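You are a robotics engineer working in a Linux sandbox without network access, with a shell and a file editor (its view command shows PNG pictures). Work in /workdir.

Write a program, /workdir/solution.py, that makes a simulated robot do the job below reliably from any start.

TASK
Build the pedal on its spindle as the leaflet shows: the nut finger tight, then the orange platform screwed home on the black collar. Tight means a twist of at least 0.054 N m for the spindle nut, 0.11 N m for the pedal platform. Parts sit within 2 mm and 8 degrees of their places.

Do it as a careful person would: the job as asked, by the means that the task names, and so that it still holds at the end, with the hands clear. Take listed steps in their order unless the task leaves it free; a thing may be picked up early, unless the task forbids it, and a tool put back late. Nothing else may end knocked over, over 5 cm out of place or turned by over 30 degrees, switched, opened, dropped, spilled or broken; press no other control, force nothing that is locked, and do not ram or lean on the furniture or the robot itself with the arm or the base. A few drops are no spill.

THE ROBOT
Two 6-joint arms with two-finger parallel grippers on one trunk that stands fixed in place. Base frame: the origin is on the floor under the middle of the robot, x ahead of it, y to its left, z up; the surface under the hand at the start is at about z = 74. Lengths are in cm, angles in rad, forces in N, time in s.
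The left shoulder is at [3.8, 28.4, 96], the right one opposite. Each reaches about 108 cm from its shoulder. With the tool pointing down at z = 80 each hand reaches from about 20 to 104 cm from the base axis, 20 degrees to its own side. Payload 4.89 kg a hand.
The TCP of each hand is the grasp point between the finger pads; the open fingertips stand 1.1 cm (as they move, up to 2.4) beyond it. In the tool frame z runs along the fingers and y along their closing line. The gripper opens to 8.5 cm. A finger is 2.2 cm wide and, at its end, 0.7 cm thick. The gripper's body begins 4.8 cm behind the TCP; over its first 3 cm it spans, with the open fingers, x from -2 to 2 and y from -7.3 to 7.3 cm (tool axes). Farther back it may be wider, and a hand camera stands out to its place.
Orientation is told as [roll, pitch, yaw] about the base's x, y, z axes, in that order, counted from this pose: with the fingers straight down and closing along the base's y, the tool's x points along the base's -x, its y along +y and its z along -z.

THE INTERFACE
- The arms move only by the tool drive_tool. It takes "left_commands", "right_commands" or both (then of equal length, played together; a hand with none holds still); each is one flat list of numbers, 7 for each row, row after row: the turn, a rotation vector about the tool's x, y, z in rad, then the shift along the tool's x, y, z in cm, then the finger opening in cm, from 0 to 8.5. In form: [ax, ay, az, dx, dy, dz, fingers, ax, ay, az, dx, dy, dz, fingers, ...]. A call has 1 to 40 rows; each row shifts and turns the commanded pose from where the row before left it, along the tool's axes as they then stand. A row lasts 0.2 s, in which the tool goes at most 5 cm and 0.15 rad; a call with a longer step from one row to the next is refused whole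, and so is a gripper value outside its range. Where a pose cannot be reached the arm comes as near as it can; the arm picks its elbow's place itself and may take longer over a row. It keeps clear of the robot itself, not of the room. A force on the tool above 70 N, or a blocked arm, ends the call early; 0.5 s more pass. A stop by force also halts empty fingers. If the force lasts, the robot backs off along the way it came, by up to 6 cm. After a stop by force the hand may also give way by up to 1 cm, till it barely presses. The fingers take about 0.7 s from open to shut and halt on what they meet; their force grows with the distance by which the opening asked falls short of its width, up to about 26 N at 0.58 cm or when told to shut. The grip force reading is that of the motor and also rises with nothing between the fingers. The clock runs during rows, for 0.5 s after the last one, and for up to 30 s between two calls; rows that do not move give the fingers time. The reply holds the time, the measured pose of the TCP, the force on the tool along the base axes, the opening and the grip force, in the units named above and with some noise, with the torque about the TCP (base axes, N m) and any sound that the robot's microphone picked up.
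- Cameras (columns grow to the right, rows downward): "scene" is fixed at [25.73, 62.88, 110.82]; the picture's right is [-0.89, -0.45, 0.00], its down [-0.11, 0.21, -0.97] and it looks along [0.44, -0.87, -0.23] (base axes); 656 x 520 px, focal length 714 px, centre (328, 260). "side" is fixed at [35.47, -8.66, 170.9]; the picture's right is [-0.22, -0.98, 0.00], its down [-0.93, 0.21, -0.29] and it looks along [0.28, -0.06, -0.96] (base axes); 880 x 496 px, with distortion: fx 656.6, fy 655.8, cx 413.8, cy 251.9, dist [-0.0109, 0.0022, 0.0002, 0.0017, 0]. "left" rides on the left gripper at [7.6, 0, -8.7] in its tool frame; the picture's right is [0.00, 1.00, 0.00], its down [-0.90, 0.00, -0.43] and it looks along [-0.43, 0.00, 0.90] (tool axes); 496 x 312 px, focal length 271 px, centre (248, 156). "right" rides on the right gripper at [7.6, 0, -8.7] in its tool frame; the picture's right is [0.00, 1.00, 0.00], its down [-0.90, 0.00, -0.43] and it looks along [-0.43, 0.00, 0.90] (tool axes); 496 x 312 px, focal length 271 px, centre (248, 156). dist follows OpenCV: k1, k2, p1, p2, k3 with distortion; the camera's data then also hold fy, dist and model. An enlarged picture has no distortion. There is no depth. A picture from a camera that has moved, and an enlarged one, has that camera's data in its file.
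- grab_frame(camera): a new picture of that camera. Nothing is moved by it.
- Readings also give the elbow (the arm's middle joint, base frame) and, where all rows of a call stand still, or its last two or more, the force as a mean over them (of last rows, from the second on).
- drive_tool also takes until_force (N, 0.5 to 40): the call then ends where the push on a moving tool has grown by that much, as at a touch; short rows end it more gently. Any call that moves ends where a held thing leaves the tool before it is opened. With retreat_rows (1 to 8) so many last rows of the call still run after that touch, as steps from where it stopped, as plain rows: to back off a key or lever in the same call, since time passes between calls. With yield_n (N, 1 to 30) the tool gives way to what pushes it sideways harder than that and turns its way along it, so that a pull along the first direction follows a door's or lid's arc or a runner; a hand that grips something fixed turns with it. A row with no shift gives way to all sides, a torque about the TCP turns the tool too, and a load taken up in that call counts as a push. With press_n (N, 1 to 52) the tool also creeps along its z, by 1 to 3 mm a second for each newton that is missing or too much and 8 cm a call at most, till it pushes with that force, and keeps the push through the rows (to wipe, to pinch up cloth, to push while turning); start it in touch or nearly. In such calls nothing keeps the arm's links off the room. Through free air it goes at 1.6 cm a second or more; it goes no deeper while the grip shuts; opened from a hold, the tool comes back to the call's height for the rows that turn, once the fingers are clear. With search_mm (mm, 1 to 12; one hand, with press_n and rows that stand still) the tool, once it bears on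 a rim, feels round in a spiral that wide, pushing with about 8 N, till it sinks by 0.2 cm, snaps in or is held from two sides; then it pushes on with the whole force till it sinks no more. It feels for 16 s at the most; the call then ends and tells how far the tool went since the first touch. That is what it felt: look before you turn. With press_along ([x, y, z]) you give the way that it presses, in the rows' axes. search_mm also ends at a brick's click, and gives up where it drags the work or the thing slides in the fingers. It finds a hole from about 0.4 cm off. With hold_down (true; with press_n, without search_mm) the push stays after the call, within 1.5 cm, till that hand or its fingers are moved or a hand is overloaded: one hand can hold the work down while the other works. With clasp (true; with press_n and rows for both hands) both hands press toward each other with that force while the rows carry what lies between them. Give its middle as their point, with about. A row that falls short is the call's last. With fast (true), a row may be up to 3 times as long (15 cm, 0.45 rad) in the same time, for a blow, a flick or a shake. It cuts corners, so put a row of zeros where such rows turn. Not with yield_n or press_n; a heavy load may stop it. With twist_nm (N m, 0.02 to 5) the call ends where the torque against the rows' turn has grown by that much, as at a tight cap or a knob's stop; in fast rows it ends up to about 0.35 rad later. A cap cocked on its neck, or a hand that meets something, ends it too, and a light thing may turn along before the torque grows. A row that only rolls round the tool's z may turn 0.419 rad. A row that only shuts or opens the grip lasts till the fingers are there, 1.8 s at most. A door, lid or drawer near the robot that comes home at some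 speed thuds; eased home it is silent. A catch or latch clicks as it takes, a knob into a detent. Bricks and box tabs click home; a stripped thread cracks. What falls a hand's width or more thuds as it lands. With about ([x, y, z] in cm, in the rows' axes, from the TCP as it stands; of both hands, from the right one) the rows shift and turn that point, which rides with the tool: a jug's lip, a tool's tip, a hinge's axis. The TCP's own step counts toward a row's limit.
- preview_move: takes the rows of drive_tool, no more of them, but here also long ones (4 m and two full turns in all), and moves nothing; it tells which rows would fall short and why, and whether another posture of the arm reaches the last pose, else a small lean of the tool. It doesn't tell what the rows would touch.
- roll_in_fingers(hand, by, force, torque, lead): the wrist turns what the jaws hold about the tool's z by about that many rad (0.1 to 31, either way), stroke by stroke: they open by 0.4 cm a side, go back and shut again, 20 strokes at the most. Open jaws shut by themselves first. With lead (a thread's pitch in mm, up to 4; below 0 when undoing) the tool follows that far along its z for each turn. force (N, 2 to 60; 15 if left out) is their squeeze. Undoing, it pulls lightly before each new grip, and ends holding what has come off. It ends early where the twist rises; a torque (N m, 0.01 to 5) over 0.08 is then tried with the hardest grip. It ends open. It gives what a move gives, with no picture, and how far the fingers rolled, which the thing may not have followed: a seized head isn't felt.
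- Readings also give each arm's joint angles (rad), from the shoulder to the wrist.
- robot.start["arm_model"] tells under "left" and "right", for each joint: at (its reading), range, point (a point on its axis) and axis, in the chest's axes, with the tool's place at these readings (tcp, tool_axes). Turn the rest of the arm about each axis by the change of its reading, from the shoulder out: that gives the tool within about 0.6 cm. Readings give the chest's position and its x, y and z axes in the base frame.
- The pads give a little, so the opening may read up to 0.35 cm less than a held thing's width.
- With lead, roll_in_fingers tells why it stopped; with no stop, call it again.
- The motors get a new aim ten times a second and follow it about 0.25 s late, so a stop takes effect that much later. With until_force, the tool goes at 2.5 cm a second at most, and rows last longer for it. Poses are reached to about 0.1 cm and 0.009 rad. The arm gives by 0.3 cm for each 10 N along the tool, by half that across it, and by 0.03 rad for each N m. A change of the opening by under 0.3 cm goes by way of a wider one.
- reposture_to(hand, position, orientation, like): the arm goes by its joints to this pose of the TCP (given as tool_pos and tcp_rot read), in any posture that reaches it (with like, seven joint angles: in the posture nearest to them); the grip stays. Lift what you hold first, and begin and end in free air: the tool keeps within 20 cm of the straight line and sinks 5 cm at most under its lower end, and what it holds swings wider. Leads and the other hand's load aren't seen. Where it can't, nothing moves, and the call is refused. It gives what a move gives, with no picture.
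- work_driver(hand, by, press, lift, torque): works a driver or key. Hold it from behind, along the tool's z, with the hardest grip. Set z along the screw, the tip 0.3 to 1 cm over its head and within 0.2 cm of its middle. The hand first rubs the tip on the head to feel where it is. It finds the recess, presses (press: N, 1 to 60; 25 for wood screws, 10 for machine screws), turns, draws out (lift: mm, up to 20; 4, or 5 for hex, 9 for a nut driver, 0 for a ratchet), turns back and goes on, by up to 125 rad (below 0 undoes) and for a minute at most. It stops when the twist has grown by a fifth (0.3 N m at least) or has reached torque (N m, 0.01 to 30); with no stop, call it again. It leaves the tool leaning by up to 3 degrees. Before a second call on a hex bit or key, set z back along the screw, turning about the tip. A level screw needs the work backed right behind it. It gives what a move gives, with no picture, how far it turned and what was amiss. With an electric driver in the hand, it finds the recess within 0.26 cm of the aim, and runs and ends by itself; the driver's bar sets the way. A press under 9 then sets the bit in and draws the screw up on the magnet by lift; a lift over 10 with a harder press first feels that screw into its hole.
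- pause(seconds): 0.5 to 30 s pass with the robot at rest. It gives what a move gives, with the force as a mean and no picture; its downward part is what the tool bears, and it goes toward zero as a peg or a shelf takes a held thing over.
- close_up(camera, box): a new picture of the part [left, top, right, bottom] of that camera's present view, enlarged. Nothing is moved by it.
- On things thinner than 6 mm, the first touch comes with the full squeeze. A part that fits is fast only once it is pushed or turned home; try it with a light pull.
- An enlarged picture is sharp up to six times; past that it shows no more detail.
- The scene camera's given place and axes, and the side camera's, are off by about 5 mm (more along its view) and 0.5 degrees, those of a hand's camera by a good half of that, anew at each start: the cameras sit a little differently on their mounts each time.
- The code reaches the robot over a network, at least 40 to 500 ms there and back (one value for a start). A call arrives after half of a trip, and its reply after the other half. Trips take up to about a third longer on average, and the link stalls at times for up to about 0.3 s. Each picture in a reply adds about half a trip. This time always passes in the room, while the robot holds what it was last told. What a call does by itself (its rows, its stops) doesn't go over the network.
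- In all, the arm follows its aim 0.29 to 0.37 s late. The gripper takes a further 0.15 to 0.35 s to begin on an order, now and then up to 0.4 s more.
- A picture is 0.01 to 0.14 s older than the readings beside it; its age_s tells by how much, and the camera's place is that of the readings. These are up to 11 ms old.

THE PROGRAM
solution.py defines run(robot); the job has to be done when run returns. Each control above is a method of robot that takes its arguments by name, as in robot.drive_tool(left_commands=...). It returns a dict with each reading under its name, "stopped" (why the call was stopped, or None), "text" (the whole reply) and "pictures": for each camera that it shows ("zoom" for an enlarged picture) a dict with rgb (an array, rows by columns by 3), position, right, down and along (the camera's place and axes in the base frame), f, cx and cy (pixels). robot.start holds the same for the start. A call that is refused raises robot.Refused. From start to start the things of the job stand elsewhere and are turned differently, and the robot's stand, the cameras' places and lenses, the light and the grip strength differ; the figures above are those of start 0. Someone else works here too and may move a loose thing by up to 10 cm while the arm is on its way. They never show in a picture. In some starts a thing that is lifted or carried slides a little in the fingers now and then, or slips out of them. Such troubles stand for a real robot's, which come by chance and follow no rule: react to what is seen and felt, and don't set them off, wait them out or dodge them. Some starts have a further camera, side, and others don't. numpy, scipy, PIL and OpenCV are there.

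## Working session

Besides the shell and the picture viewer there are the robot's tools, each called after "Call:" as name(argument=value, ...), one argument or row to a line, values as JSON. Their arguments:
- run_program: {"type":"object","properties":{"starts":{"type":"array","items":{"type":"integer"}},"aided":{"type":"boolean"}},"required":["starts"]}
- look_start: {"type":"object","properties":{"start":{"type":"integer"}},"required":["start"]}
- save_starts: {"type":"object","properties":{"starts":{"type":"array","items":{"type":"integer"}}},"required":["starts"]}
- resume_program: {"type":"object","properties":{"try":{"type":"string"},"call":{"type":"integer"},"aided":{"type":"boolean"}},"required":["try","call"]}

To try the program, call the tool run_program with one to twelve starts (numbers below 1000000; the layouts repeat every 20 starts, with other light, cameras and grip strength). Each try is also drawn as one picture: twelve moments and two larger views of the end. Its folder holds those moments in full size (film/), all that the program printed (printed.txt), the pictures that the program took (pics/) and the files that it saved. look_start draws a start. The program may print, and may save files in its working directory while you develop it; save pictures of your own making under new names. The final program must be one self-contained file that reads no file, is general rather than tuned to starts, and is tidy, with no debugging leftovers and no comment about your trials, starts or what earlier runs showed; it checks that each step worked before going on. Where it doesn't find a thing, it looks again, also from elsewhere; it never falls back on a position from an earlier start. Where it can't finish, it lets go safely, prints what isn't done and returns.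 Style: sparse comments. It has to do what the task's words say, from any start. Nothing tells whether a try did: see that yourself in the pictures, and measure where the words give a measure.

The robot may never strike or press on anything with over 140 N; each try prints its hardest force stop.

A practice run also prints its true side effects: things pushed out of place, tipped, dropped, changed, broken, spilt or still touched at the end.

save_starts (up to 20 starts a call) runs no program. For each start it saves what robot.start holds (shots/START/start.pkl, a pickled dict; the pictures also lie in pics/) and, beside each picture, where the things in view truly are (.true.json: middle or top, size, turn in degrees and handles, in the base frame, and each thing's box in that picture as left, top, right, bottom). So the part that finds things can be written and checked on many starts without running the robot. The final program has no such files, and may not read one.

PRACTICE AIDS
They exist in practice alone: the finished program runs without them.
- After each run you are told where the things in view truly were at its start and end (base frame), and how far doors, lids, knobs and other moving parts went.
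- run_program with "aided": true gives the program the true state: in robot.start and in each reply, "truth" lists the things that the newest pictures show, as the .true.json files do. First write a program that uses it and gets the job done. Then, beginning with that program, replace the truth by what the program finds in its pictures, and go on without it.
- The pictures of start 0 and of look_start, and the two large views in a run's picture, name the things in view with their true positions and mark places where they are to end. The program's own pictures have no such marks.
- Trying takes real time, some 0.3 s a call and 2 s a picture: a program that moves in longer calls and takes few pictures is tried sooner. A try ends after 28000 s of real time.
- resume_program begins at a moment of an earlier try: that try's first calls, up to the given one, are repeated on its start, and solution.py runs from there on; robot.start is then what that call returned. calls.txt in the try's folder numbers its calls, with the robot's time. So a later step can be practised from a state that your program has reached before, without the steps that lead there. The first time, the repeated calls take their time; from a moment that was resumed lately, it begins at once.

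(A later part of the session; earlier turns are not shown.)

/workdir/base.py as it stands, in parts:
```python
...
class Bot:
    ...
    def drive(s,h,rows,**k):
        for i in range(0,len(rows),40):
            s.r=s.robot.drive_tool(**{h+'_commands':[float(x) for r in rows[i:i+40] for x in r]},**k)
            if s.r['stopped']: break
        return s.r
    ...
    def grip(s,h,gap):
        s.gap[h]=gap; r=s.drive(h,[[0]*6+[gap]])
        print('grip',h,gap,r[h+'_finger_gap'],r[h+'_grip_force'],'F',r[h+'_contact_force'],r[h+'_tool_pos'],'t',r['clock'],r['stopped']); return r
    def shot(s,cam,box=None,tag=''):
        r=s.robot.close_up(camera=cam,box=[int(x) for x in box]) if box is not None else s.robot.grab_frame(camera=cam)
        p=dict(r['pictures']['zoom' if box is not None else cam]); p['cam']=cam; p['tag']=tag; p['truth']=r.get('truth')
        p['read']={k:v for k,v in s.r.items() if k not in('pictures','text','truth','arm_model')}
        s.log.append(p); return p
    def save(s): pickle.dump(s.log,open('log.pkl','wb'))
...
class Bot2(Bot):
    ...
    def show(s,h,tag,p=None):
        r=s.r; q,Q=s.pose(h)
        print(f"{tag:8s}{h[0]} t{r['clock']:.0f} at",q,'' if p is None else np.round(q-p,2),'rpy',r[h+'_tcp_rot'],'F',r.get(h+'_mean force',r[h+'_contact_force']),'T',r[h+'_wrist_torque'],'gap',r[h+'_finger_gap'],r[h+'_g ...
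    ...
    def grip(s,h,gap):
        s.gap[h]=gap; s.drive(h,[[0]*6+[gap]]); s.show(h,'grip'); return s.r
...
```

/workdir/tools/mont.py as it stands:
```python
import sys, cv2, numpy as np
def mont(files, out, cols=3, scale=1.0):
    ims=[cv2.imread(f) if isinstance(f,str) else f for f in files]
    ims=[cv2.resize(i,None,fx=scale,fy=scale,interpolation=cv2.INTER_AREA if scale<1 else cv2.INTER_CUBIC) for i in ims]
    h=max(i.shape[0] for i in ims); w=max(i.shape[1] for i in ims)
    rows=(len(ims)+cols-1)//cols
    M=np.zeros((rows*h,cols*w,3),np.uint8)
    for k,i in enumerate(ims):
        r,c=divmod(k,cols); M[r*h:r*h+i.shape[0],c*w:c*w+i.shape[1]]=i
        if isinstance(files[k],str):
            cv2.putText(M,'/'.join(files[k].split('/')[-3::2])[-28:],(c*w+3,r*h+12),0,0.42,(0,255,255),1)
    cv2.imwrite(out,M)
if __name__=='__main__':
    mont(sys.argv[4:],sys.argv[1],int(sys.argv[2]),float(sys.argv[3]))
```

```bash
cd /workdir; d=$(ls -d runs/* | tail -1); grep -v '^go\|^trim' $d/printed.txt | cut -c1-330; tail -8 $d/calls.txt; python3 tools/mont.py view/a.png 6 .6 $(ls $d/pics/*zoom.png | sort)
```

```text
===== seal
[('spindle seal', [63.2, 6.5, 76.2], -90.0, 0), ('lock collar', [72.9, 1.5, 76.9], -95.0, 0), ('pedal bearing', [66.9, 1.0, 75.0], -82.0, 0), ('pedal bearing', [73.0, 5.2, 75.0], -80.0, 0), ('bearing sleeve', [68.2, 4.0, 77.1], -90.0, 0), ('spindle nut', [64.7, -29.0, 75.1], -90.0, 0), ('pedal platform', [72.7, -29.0, 81.0], -90
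grip    l t9 at [63.16  6.47 78.2 ]  rpy [-0.003, 0.002, 0.002] F [0.02, 0.18, 0.04] T [-0.01, -0.01, 0.02] gap 1.84 7.7  []
grip    l t10 at [63.16  6.47 78.2 ]  rpy [-0.003, 0.002, 0.002] F [0.11, 0.2, 0.11] T [0.01, 0.04, 0.0] gap 1.84 25.6  []
ins     l t24 at [ 69.15 -12.    84.15] [-0.02 -0.03  2.2 ] rpy [-0.003, 0.002, 0.002] F [0.0, 0.6, 0.3] T [-0.01, 0.0, -0.01] gap 1.84 25.1 stopped in row 30 (left hand): the force on the tool changed by as much as was asked; the commanded pose now lies on the row's line, as far along as the tool got []
pause   l t26 at [ 69.15 -12.    84.16]  rpy [-0.003, 0.002, 0.002] F [0.43, 0.15, 0.1] T [-0.04, 0.02, -0.01] gap 1.84 25.3  []
   bottom 81.96
grip    l t28 at [ 69.14 -12.    84.16]  rpy [-0.003, 0.002, 0.002] F [0.13, 0.16, 0.08] T [0.0, -0.02, 0.03] gap 2.58 0.1  []
===== collar
[('spindle seal', [69.2, -12.0, 82.4], -91.0, 14), ('lock collar', [72.9, 1.5, 76.9], -95.0, 0), ('pedal bearing', [66.9, 1.0, 75.0], -82.0, 0), ('pedal bearing', [73.0, 5.2, 75.0], -80.0, 0), ('bearing sleeve', [68.2, 4.0, 77.1], -90.0, 0), ('spindle nut', [64.7, -29.0, 75.1], -90.0, 0), ('pedal platform', [72.7, -29.0, 81.0], 
grip    l t36 at [72.96  1.56 78.6 ]  rpy [-0.005, 0.002, 0.002] F [-0.2, -0.56, -0.05] T [0.0, 0.01, -0.02] gap 2.19 7.3  []
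grip    l t38 at [72.96  1.56 78.6 ]  rpy [-0.005, 0.002, 0.002] F [0.18, 0.01, 0.16] T [0.01, 0.01, 0.02] gap 2.19 24.3  []
ins     l t51 at [ 69.24 -11.96  83.4 ] [0.07 0.01 0.65] rpy [0.002, 0.0, 0.002] F [0.5, 0.4, 0.2] T [0.02, 0.01, 0.0] gap 2.17 24.0 stopped in row 34 (left hand): the force on the tool changed by as much as was asked; the commanded pose now lies on the row's line, as far along as the tool got []
pause   l t53 at [ 69.23 -11.96  83.4 ]  rpy [0.002, 0.0, 0.002] F [0.12, 0.01, 0.01] T [0.0, 0.0, 0.01] gap 2.17 24.6  []
   bottom 80.80000000000001
grip    l t55 at [ 69.22 -11.98  83.32]  rpy [0.002, 0.0, 0.002] F [-0.05, 0.03, -0.08] T [0.01, 0.01, 0.0] gap 2.99 0.0  []
===== bearing
[('spindle seal', [69.2, -12.0, 80.6], -87.0, 0), ('lock collar', [69.2, -12.0, 81.7], -99.0, 0), ('pedal bearing', [66.9, 1.0, 75.0], -82.0, 0), ('pedal bearing', [73.0, 5.2, 75.0], -80.0, 0), ('bearing sleeve', [68.2, 4.0, 77.1], -90.0, 0), ('spindle nut', [64.7, -29.0, 75.1], -90.0, 0), ('pedal platform', [72.7, -29.0, 81.0],
grip    l t64 at [66.89  0.99 77.32]  rpy [0.002, 0.0, 0.002] F [0.01, -0.06, -0.23] T [0.02, 0.0, 0.0] gap 1.29 9.1  []
grip    l t66 at [66.89  0.99 77.32]  rpy [0.002, 0.0, 0.002] F [0.15, 0.19, 0.14] T [0.02, -0.02, -0.03] gap 1.29 23.3  []
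ins     l t78 at [ 69.19 -12.    85.15] [ 0.02 -0.03  0.63] rpy [0.003, 0.004, 0.001] F [-0.6, 0.1, 1.1] T [-0.01, 0.01, -0.01] gap 1.29 23.9 stopped in row 24 (left hand): the force on the tool changed by as much as was asked; the commanded pose now lies on the row's line, as far along as the tool got []
pause   l t80 at [ 69.19 -12.01  85.15]  rpy [0.005, 0.005, 0.001] F [-1.55, 1.85, 0.46] T [0.04, 0.02, -0.01] gap 1.29 23.5  []
   bottom 82.63000000000001
grip    l t81 at [ 69.22 -12.08  85.16]  rpy [-0.003, 0.0, 0.002] F [-0.64, 0.81, 0.23] T [0.02, 0.0, -0.02] gap 2.1 0.1  []
===== sleeve
[('spindle seal', [69.2, -12.0, 80.6], -87.0, 0), ('lock collar', [69.2, -12.0, 81.7], -99.0, 0), ('pedal bearing', [69.2, -12.0, 82.9], -84.0, 0), ('pedal bearing', [73.0, 5.2, 75.0], -80.0, 0), ('bearing sleeve', [68.2, 4.0, 77.1], -90.0, 0), ('spindle nut', [64.7, -29.0, 75.1], -90.0, 0), ('pedal platform', [72.7, -29.0, 81.0
grip    l t90 at [68.27  3.96 79.47]  rpy [0.002, 0.002, 0.002] F [0.12, 0.54, -0.48] T [0.01, -0.01, 0.0] gap 1.03 14.2  []
grip    l t91 at [68.27  3.96 79.47]  rpy [0.002, 0.002, 0.002] F [0.03, 0.51, 0.21] T [-0.03, -0.01, -0.02] gap 1.03 25.9  []
ins     l t106 at [ 69.29 -11.97  86.64] [0.12 0.   0.67] rpy [-0.002, -0.002, 0.002] F [-0.3, -0.3, 0.9] T [-0.02, 0.03, -0.01] gap 1.03 25.5 stopped in row 23 (left hand): the force on the tool changed by as much as was asked; the commanded pose now lies on the row's line, as far along as the tool got []
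pause   l t107 at [ 69.28 -11.96  86.64]  rpy [-0.004, -0.003, 0.002] F [1.86, -2.51, -0.08] T [-0.03, -0.07, 0.01] gap 1.03 26.0  []
   bottom 83.17
grip    l t109 at [ 69.23 -11.85  86.64]  rpy [0.0, 0.0, 0.002] F [0.8, -0.72, -0.29] T [-0.01, 0.01, 0.01] gap 1.89 0.1  []
===== bearing
[('spindle seal', [69.2, -12.0, 80.6], -87.0, 0), ('lock collar', [69.2, -12.0, 81.7], -99.0, 0), ('pedal bearing', [69.2, -12.0, 82.9], -84.0, 0), ('pedal bearing', [73.0, 5.2, 75.0], -80.0, 0), ('bearing sleeve', [69.2, -11.9, 84.3], -93.0, 0), ('spindle nut', [64.7, -29.0, 75.1], -90.0, 0), ('pedal platform', [72.7, -29.0, 81
grip    l t118 at [72.98  5.22 77.27]  rpy [0.0, 0.003, 1.571] F [0.09, -0.1, 0.04] T [0.01, -0.02, -0.03] gap 1.29 8.6  []
grip    l t120 at [72.97  5.22 77.27]  rpy [0.0, 0.003, 1.571] F [0.17, -0.2, 0.19] T [-0.01, 0.03, 0.01] gap 1.29 23.7  []
ins     l t131 at [ 69.24 -12.01  87.83] [ 0.07 -0.04  0.66] rpy [0.002, 0.0, 0.005] F [0.1, 0.1, 1.3] T [-0.04, -0.01, 0.04] gap 1.29 23.8 stopped in row 12 (left hand): the force on the tool changed by as much as was asked; the commanded pose now lies on the row's line, as far along as the tool got []
pause   l t133 at [ 69.24 -12.01  87.83]  rpy [0.002, 0.0, 0.005] F [0.08, 0.04, 0.78] T [-0.04, 0.03, 0.0] gap 1.29 23.4  []
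   bottom 85.36
grip    l t135 at [ 69.24 -12.01  87.83]  rpy [0.002, 0.0, -0.003] F [0.04, 0.09, 0.03] T [-0.04, 0.01, -0.02] gap 2.07 0.0  []
===== nut
[('spindle seal', [69.2, -12.0, 80.6], -87.0, 0), ('lock collar', [69.2, -12.0, 81.7], -99.0, 0), ('pedal bearing', [69.2, -12.0, 82.9], -84.0, 0), ('pedal bearing', [69.2, -12.0, 85.6], -169.0, 0), ('bearing sleeve', [69.2, -11.9, 84.3], -93.0, 0), ('spindle nut', [64.7, -29.0, 75.1], -90.0, 0), ('pedal platform', [72.7, -29.0,
grip    r t147 at [ 64.58 -28.95  77.45]  rpy [-0.003, 0.002, 1.569] F [0.08, 0.06, 0.05] T [-0.03, -0.04, -0.02] gap 1.17 13.2  []
grip    r t148 at [ 64.58 -28.95  77.45]  rpy [-0.003, 0.002, 1.569] F [0.0, 0.01, -0.3] T [0.02, -0.01, -0.02] gap 1.17 23.3  []
ins     r t158 at [ 69.16 -11.98  89.24] [-0.01 -0.01  0.69] rpy [0.004, -0.002, 0.005] F [0.1, -0.4, 1.2] T [0.0, 0.0, 0.0] gap 1.02 25.8 stopped in row 5 (right hand): the force on the tool changed by as much as was asked; the commanded pose now lies on the row's line, as far along as the tool got []
pause   r t160 at [ 69.16 -11.97  89.24]  rpy [0.0, -0.003, 0.005] F [1.15, -2.11, 0.08] T [-0.08, -0.05, 0.02] gap 0.98 25.8  []
   bottom 86.58999999999999
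[('spindle seal', [69.2, -12.0, 80.6], -87.0, 0), ('lock collar', [69.2, -12.0, 81.7], -99.0, 0), ('pedal bearing', [69.2, -12.0, 82.9], -84.0, 0), ('pedal bearing', [69.2, -12.0, 85.6], -169.0, 0), ('bearing sleeve', [69.2, -11.9, 84.3], -93.0, 0), ('spindle nut', [69.2, -12.0, 86.8], 153.0, 0), ('pedal platform', [72.7, -29.0,
118 155.9 s drive_tool
119 156.8 s drive_tool
120 156.9 s close_up
121 158.5 s drive_tool
122 160.0 s pause
123 160.1 s close_up
124 160.2 s close_up
125 160.3 s grab_frame
```

```bash
cd /workdir; cat > solution.py <<'EOF'
import sys,os; sys.path.insert(0,'/workdir')
from base import *
def run(robot):
    b=Bot2(robot); h='right'; T=2.41; b.gap[h]=0
    S=np.array([69.17,-11.97])
    def truth():
        p=b.shot('scene',[245,270,335,350]); t=[(t['name'],t['centre'],t['yaw'],t['tilt']) for t in p['truth'] if 'nut' in t['name']]; print(t); return t
    print(robot.start.keys())
    for by in [2,6,20,31,10]:
        b.r=robot.roll_in_fingers(hand=h,by=by,force=20,torque=.075,lead=1.0); b.show(h,'roll'); print(b.r['right_joint angles']); truth()
    b.save()
EOF
```

```text
(no output)
```

Call:
resume_program(
  try="runs/009_start0",
  call=122,
  aided=true,
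)

```text
start 0: the program ran to its end; ended at 335 s after 10 calls; force stops 0; side effects: none; picture: runs/010_start0/film.png
truly, at the start (base frame, cm): spindle seal middle [63.2, 6.5, 76.2], turned -90.0 degrees; lock collar middle [72.9, 1.5, 76.9], turned -95.0 degrees; pedal bearing middle [66.9, 1.0, 75.0], turned -82.0 degrees; pedal bearing middle [73.0, 5.2, 75.0], turned -80.0 degrees; bearing sleeve middle [68.2, 4.0, 77.1], turned -90.0 degrees; spindle nut middle [64.7, -29.0, 75.1], turned -90.0 degrees; pedal platform middle [72.7, -29.0, 81.0], turned -90.0 degrees; yellow plug middle [57.7, -48.6, 74.6], turned 0.0 degrees; red plug middle [64.1, -48.6, 74.6], turned 0.0 degrees; white plug middle [60.9, -55.0, 74.6], turned 0.0 degrees; blue plug middle [67.3, -55.0, 74.6], turned 0.0 degrees
truly, at the end (base frame, cm): spindle seal middle [69.2, -12.0, 80.6], turned -87.0 degrees; lock collar middle [69.2, -12.0, 81.7], turned -99.0 degrees; pedal bearing middle [69.2, -12.0, 82.9], turned -84.0 degrees; pedal bearing middle [69.2, -12.0, 85.6], turned -169.0 degrees; bearing sleeve middle [69.2, -11.9, 84.3], turned -93.0 degrees; spindle nut middle [69.2, -12.0, 86.2], turned 155.0 degrees; pedal platform middle [72.7, -29.0, 81.0], turned -90.0 degrees; leaflet middle [90.6, -10.6, 87.3], turned -84.0 degrees; red plug middle [64.1, -48.6, 74.6], turned 0.0 degrees; yellow plug middle [57.7, -48.6, 74.6], turned 0.0 degrees
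dict_keys(['stopped', 'text', 'clock', 'left_tool_pos', 'left_tcp_rot', 'left_contact_force', 'left_mean force', 'left_wrist_torque', 'left_finger_gap', 'left_grip_force', 'left_joint angles', 'left_elbow', 'right_tool_pos', 'right_tcp_rot', 'right_contact_force', 'right_mean force', 'right_wrist_torque', 'right_finger_gap', 'right_grip_force', 'right_joint angles', 'right_elbow', 'chest position', 'chest axes', 'truth', 'pictures', 'arm_model'])
roll    r t168 at [ 69.17 -11.83  89.19]  rpy [0.0, 0.0, -2.002] F [0.34, -0.37, -0.01] T [0.01, -0.01, 0.02] gap 1.73 0.1  ['fingers rolled: 2.007', 'strokes: 2']
[0.253, 0.595, 0.0, 1.449, 2.042, 1.571, 2.255]
[('spindle nut', [69.2, -12.0, 86.8], 36.0, 0)]
roll    r t196 at [ 69.19 -11.94  89.15]  rpy [0.002, -0.004, -1.721] F [-0.22, 0.12, -0.1] T [-0.02, 0.02, -0.02] gap 1.64 0.1  ['fingers rolled: 6.004', 'strokes: 3']
[0.253, 0.593, 0.0, 1.45, 2.046, 1.574, 1.972]
[('spindle nut', [69.2, -12.0, 86.7], 52.0, 0)]
roll    r t257 at [ 69.23 -11.95  88.88]  rpy [0.002, -0.002, -2.423] F [-0.12, 0.11, -0.04] T [-0.01, 0.02, -0.01] gap 1.64 0.1  ['fingers rolled: 16.406', 'strokes: 6']
[0.251, 0.599, 0.0, 1.45, 2.047, 1.573, 2.674]
[('spindle nut', [69.2, -12.0, 86.4], -168.0, 0)]
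roll    r t322 at [ 69.16 -11.98  88.59]  rpy [-0.003, -0.01, 0.098] F [-0.14, 0.01, 0.04] T [-0.03, -0.01, 0.02] gap 1.64 0.0 the twist at the wrist rose to the torque asked for ['fingers rolled: 12.968', 'strokes: 7']
[0.253, 0.597, 0.0, 1.464, 2.07, 1.576, 0.155]
[('spindle nut', [69.2, -12.0, 86.2], 155.0, 0)]
roll    r t334 at [ 69.15 -11.98  88.58]  rpy [-0.003, -0.009, 0.019] F [-0.03, -0.06, -0.06] T [-0.05, 0.03, 0.01] gap 1.64 0.0 the twist at the wrist rose to the torque asked for ['fingers rolled: 0.017', 'strokes: 2']
[0.253, 0.597, 0.0, 1.464, 2.07, 1.576, 0.234]
[('spindle nut', [69.2, -12.0, 86.2], 155.0, 0)]
```

```bash
cd /workdir; d=$(ls -d runs/* | tail -1); cat $d/printed.txt | cut -c1-630;  python3 tools/mont.py view/a.png 5 .6 $(ls $d/pics/*zoom.png | sort | tail -5)
```

```text
dict_keys(['stopped', 'text', 'clock', 'left_tool_pos', 'left_tcp_rot', 'left_contact_force', 'left_mean force', 'left_wrist_torque', 'left_finger_gap', 'left_grip_force', 'left_joint angles', 'left_elbow', 'right_tool_pos', 'right_tcp_rot', 'right_contact_force', 'right_mean force', 'right_wrist_torque', 'right_finger_gap', 'right_grip_force', 'right_joint angles', 'right_elbow', 'chest position', 'chest axes', 'truth', 'pictures', 'arm_model'])
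roll    r t168 at [ 69.17 -11.83  89.19]  rpy [0.0, 0.0, -2.002] F [0.34, -0.37, -0.01] T [0.01, -0.01, 0.02] gap 1.73 0.1  ['fingers rolled: 2.007', 'strokes: 2']
[0.253, 0.595, 0.0, 1.449, 2.042, 1.571, 2.255]
[('spindle nut', [69.2, -12.0, 86.8], 36.0, 0)]
roll    r t196 at [ 69.19 -11.94  89.15]  rpy [0.002, -0.004, -1.721] F [-0.22, 0.12, -0.1] T [-0.02, 0.02, -0.02] gap 1.64 0.1  ['fingers rolled: 6.004', 'strokes: 3']
[0.253, 0.593, 0.0, 1.45, 2.046, 1.574, 1.972]
[('spindle nut', [69.2, -12.0, 86.7], 52.0, 0)]
roll    r t257 at [ 69.23 -11.95  88.88]  rpy [0.002, -0.002, -2.423] F [-0.12, 0.11, -0.04] T [-0.01, 0.02, -0.01] gap 1.64 0.1  ['fingers rolled: 16.406', 'strokes: 6']
[0.251, 0.599, 0.0, 1.45, 2.047, 1.573, 2.674]
[('spindle nut', [69.2, -12.0, 86.4], -168.0, 0)]
roll    r t322 at [ 69.16 -11.98  88.59]  rpy [-0.003, -0.01, 0.098] F [-0.14, 0.01, 0.04] T [-0.03, -0.01, 0.02] gap 1.64 0.0 the twist at the wrist rose to the torque asked for ['fingers rolled: 12.968', 'strokes: 7']
[0.253, 0.597, 0.0, 1.464, 2.07, 1.576, 0.155]
[('spindle nut', [69.2, -12.0, 86.2], 155.0, 0)]
roll    r t334 at [ 69.15 -11.98  88.58]  rpy [-0.003, -0.009, 0.019] F [-0.03, -0.06, -0.06] T [-0.05, 0.03, 0.01] gap 1.64 0.0 the twist at the wrist rose to the torque asked for ['fingers rolled: 0.017', 'strokes: 2']
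[0.253, 0.597, 0.0, 1.464, 2.07, 1.576, 0.234]
[('spindle nut', [69.2, -12.0, 86.2], 155.0, 0)]
```

```bash
cd /workdir; tail -12 runs/010_start0/calls.txt; cat > solution.py <<'EOF'
import sys,os; sys.path.insert(0,'/workdir')
from base import *
def run(robot):
    b=Bot2(robot); h='right'; T=2.41
    def truth():
        p=b.shot('scene',[245,270,335,350]); t=[(t['name'],t['centre'],t['yaw'],t['tilt']) for t in p['truth'] if 'nut' in t['name']]; return t
    def tq(n=5):
        v=[]
        for i in range(n):
            b.r=robot.pause(seconds=.5); v.append(b.r[h+'_wrist_torque'][2])
        return np.round(np.mean(v),3),np.round(np.std(v),3)
    print(tq(8),truth())
    b.grip(h,.75); b.grip(h,0); print(tq(),truth())
    for d in [-.04]*6+[.04]*6+[.05]*6+[.1]*8:
        b.drive(h,[[0,0,d,0,0,0,0]]); s=[l for l in b.r['text'].split('\n') if 'sound' in l]
        print(d,b.r[h+'_tcp_rot'][2],b.r[h+'_finger_gap'],tq(3),truth(),s,b.r['stopped'])
EOF
```

```text
121 158.5 s drive_tool
122 160.0 s pause
123 168.2 s roll_in_fingers
124 168.3 s close_up
125 196.0 s roll_in_fingers
126 196.1 s close_up
127 256.8 s roll_in_fingers
128 256.9 s close_up
129 322.2 s roll_in_fingers
130 322.3 s close_up
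131 334.4 s roll_in_fingers
132 334.5 s close_up
```

Call:
resume_program(
  try="runs/010_start0",
  call=130,
  aided=true,
)

```text
start 0: the program ran to its end; ended at 450 s after 147 calls; force stops 0; side effects: pd nut is still touched; picture: runs/011_start0/film.png
truly, at the start (base frame, cm): spindle seal middle [63.2, 6.5, 76.2], turned -90.0 degrees; lock collar middle [72.9, 1.5, 76.9], turned -95.0 degrees; pedal bearing middle [66.9, 1.0, 75.0], turned -82.0 degrees; pedal bearing middle [73.0, 5.2, 75.0], turned -80.0 degrees; bearing sleeve middle [68.2, 4.0, 77.1], turned -90.0 degrees; spindle nut middle [64.7, -29.0, 75.1], turned -90.0 degrees; pedal platform middle [72.7, -29.0, 81.0], turned -90.0 degrees; yellow plug middle [57.7, -48.6, 74.6], turned 0.0 degrees; red plug middle [64.1, -48.6, 74.6], turned 0.0 degrees; white plug middle [60.9, -55.0, 74.6], turned 0.0 degrees; blue plug middle [67.3, -55.0, 74.6], turned 0.0 degrees
truly, at the end (base frame, cm): spindle seal middle [69.2, -12.0, 80.6], turned -87.0 degrees; lock collar middle [69.2, -12.0, 81.7], turned -99.0 degrees; pedal bearing middle [69.2, -12.0, 82.9], turned -84.0 degrees; pedal bearing middle [69.2, -12.0, 85.6], turned -169.0 degrees; bearing sleeve middle [69.2, -11.9, 84.3], turned -93.0 degrees; spindle nut middle [69.2, -12.0, 86.2], turned 154.0 degrees; pedal platform middle [72.7, -29.0, 81.0], turned -90.0 degrees; leaflet middle [90.6, -10.6, 87.3], turned -84.0 degrees; red plug middle [64.1, -48.6, 74.6], turned 0.0 degrees; yellow plug middle [57.7, -48.6, 74.6], turned 0.0 degrees
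-12.0, 86.2], 162.0, 0)] [] None
-0.04 0.302 1.04 (np.float64(-0.083), np.float64(0.019)) [('spindle nut', [69.2, -12.0, 86.2], 165.0, 0)] [] None
-0.04 0.339 1.04 (np.float64(-0.07), np.float64(0.008)) [('spindle nut', [69.2, -12.0, 86.2], 167.0, 0)] [] None
0.04 0.304 0.97 (np.float64(-0.003), np.float64(0.012)) [('spindle nut', [69.2, -12.0, 86.2], 166.0, 0)] [] None
0.04 0.265 0.97 (np.float64(0.027), np.float64(0.021)) [('spindle nut', [69.2, -12.0, 86.2], 166.0, 0)] [] None
0.04 0.227 0.97 (np.float64(0.037), np.float64(0.012)) [('spindle nut', [69.2, -12.0, 86.2], 165.0, 1)] [] None
0.04 0.181 0.97 (np.float64(0.06), np.float64(0.029)) [('spindle nut', [69.2, -12.0, 86.2], 163.0, 0)] [] None
0.04 0.145 1.02 (np.float64(0.057), np.float64(0.012)) [('spindle nut', [69.2, -12.0, 86.2], 161.0, 0)] [] None
0.04 0.099 1.02 (np.float64(0.093), np.float64(0.005)) [('spindle nut', [69.2, -12.0, 86.2], 159.0, 0)] [] None
0.05 0.054 1.02 (np.float64(0.08), np.float64(0.008)) [('spindle nut', [69.2, -12.0, 86.2], 156.0, 0)] [] None
0.05 0.005 1.02 (np.float64(0.107), np.float64(0.021)) [('spindle nut', [69.2, -12.0, 86.2], 154.0, 0)] [] None
0.05 -0.044 1.02 (np.float64(0.153), np.float64(0.009)) [('spindle nut', [69.2, -12.0, 86.2], 153.0, 0)] [] None
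0.05 -0.094 1.05 (np.float64(0.187), np.float64(0.026)) [('spindle nut', [69.2, -12.0, 86.2], 153.0, 0)] [] None
0.05 -0.145 1.05 (np.float64(0.157), np.float64(0.012)) [('spindle nut', [69.2, -12.0, 86.2], 153.0, 0)] [] None
0.05 -0.196 1.14 (np.float64(0.15), np.float64(0.022)) [('spindle nut', [69.2, -12.0, 86.2], 154.0, 0)] [] None
0.1 -0.292 1.14 (np.float64(0.053), np.float64(0.019)) [('spindle nut', [69.2, -12.0, 86.2], 154.0, 0)] [] None
0.1 -0.396 1.17 (np.float64(0.07), np.float64(0.008)) [('spindle nut', [69.2, -12.0, 86.2], 154.0, 0)] [] None
0.1 -0.494 1.17 (np.float64(0.05), np.float64(0.022)) [('spindle nut', [69.2, -12.0, 86.2], 154.0, 0)] [] None
0.1 -0.599 1.11 (np.float64(0.03), np.float64(0.008)) [('spindle nut', [69.2, -12.0, 86.2], 155.0, 0)] [] None
0.1 -0.695 1.11 (np.float64(-0.01), np.float64(0.043)) [('spindle nut', [69.2, -12.0, 86.2], 155.0, 0)] [] None
0.1 -0.799 1.08 (np.float64(-0.053), np.float64(0.012)) [('spindle nut', [69.2, -12.0, 86.2], 155.0, 0)] [] None
0.1 -0.901 1.05 (np.float64(-0.093), np.float64(0.009)) [('spindle nut', [69.2, -12.0, 86.2], 156.0, 0)] [] None
0.1 -0.995 1.0 (np.float64(0.077), np.float64(0.009)) [('spindle nut', [69.2, -12.0, 86.2], 154.0, 0)] [] None
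```

```bash
cd /workdir; d=$(ls -d runs/* | tail -1); cat $d/printed.txt | sed 's/np.float64//g' | cut -c1-230
```

```text
((-0.01), (0.012)) [('spindle nut', [69.2, -12.0, 86.2], 155.0, 0)]
grip    r t332 at [ 69.17 -11.97  88.59]  rpy [-0.004, -0.011, 0.098] F [0.23, 0.03, 0.19] T [-0.04, 0.01, 0.0] gap 1.0 15.0  []
grip    r t334 at [ 69.17 -11.97  88.59]  rpy [-0.005, -0.011, 0.096] F [0.17, -0.05, 0.29] T [-0.03, -0.02, -0.05] gap 1.0 25.5  []
((-0.008), (0.028)) [('spindle nut', [69.2, -12.0, 86.2], 155.0, 0)]
-0.04 0.138 1.0 ((-0.057), (0.009)) [('spindle nut', [69.2, -12.0, 86.2], 157.0, 0)] [] None
-0.04 0.175 1.0 ((-0.097), (0.005)) [('spindle nut', [69.2, -12.0, 86.2], 158.0, 0)] [] None
-0.04 0.22 1.04 ((-0.077), (0.026)) [('spindle nut', [69.2, -12.0, 86.2], 160.0, 0)] [] None
-0.04 0.257 1.04 ((-0.07), (0.008)) [('spindle nut', [69.2, -12.0, 86.2], 162.0, 0)] [] None
-0.04 0.302 1.04 ((-0.083), (0.019)) [('spindle nut', [69.2, -12.0, 86.2], 165.0, 0)] [] None
-0.04 0.339 1.04 ((-0.07), (0.008)) [('spindle nut', [69.2, -12.0, 86.2], 167.0, 0)] [] None
0.04 0.304 0.97 ((-0.003), (0.012)) [('spindle nut', [69.2, -12.0, 86.2], 166.0, 0)] [] None
0.04 0.265 0.97 ((0.027), (0.021)) [('spindle nut', [69.2, -12.0, 86.2], 166.0, 0)] [] None
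0.04 0.227 0.97 ((0.037), (0.012)) [('spindle nut', [69.2, -12.0, 86.2], 165.0, 1)] [] None
0.04 0.181 0.97 ((0.06), (0.029)) [('spindle nut', [69.2, -12.0, 86.2], 163.0, 0)] [] None
0.04 0.145 1.02 ((0.057), (0.012)) [('spindle nut', [69.2, -12.0, 86.2], 161.0, 0)] [] None
0.04 0.099 1.02 ((0.093), (0.005)) [('spindle nut', [69.2, -12.0, 86.2], 159.0, 0)] [] None
0.05 0.054 1.02 ((0.08), (0.008)) [('spindle nut', [69.2, -12.0, 86.2], 156.0, 0)] [] None
0.05 0.005 1.02 ((0.107), (0.021)) [('spindle nut', [69.2, -12.0, 86.2], 154.0, 0)] [] None
0.05 -0.044 1.02 ((0.153), (0.009)) [('spindle nut', [69.2, -12.0, 86.2], 153.0, 0)] [] None
0.05 -0.094 1.05 ((0.187), (0.026)) [('spindle nut', [69.2, -12.0, 86.2], 153.0, 0)] [] None
0.05 -0.145 1.05 ((0.157), (0.012)) [('spindle nut', [69.2, -12.0, 86.2], 153.0, 0)] [] None
0.05 -0.196 1.14 ((0.15), (0.022)) [('spindle nut', [69.2, -12.0, 86.2], 154.0, 0)] [] None
0.1 -0.292 1.14 ((0.053), (0.019)) [('spindle nut', [69.2, -12.0, 86.2], 154.0, 0)] [] None
0.1 -0.396 1.17 ((0.07), (0.008)) [('spindle nut', [69.2, -12.0, 86.2], 154.0, 0)] [] None
0.1 -0.494 1.17 ((0.05), (0.022)) [('spindle nut', [69.2, -12.0, 86.2], 154.0, 0)] [] None
0.1 -0.599 1.11 ((0.03), (0.008)) [('spindle nut', [69.2, -12.0, 86.2], 155.0, 0)] [] None
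0.1 -0.695 1.11 ((-0.01), (0.043)) [('spindle nut', [69.2, -12.0, 86.2], 155.0, 0)] [] None
0.1 -0.799 1.08 ((-0.053), (0.012)) [('spindle nut', [69.2, -12.0, 86.2], 155.0, 0)] [] None
0.1 -0.901 1.05 ((-0.093), (0.009)) [('spindle nut', [69.2, -12.0, 86.2], 156.0, 0)] [] None
0.1 -0.995 1.0 ((0.077), (0.009)) [('spindle nut', [69.2, -12.0, 86.2], 154.0, 0)] [] None
```

```bash
cd /workdir; python3 - <<'EOF'
import pickle,numpy as np
for h in('left','right'):
    D=[];Q=[];F=[];A=[]
    for s in range(40):
        st=pickle.load(open(f'shots/{s}/start.pkl','rb')); p=st['pictures'][h]
        D.append(p['position']-st[h+'_tool_pos']); Q.append(st[h+'_tcp_rot']); F.append([p['f'],p['cx'],p['cy'],*p['rgb'].shape[:2],len(p)]); A.append([*p['right'],*p['along']])
    print(h,np.mean(D,0),np.std(D,0),np.abs(Q).max(0),np.unique(F,axis=0),np.mean(A,0).round(4),np.std(A,0).round(4))
EOF
python3 tools/mont.py view/a.png 4 1 $(for i in 1 3 6 9 12 17 24 37; do echo shots/$i/pics/000_left.png shots/$i/pics/000_right.png; done)
```

```text
left [-7.64325e+00  5.75000e-03  8.62450e+00] [0.06318178 0.07873651 0.01564449] [0.    0.    0.002] [[271. 248. 156. 312. 496.   9.]] [-4.000e-04  1.000e+00 -2.000e-04  4.304e-01  0.000e+00 -9.026e-01] [0.0011 0.     0.0008 0.0007 0.001  0.0003]
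right [-7.62000e+00 -2.00000e-03  8.73225e+00] [0.05665686 0.07166589 0.02138779] [0.004 0.002 0.002] [[271. 248. 156. 312. 496.   9.]] [-3.000e-04  1.000e+00  1.000e-04  4.305e-01  2.000e-04 -9.026e-01] [0.001  0.     0.0009 0.0008 0.001  0.0004]
```

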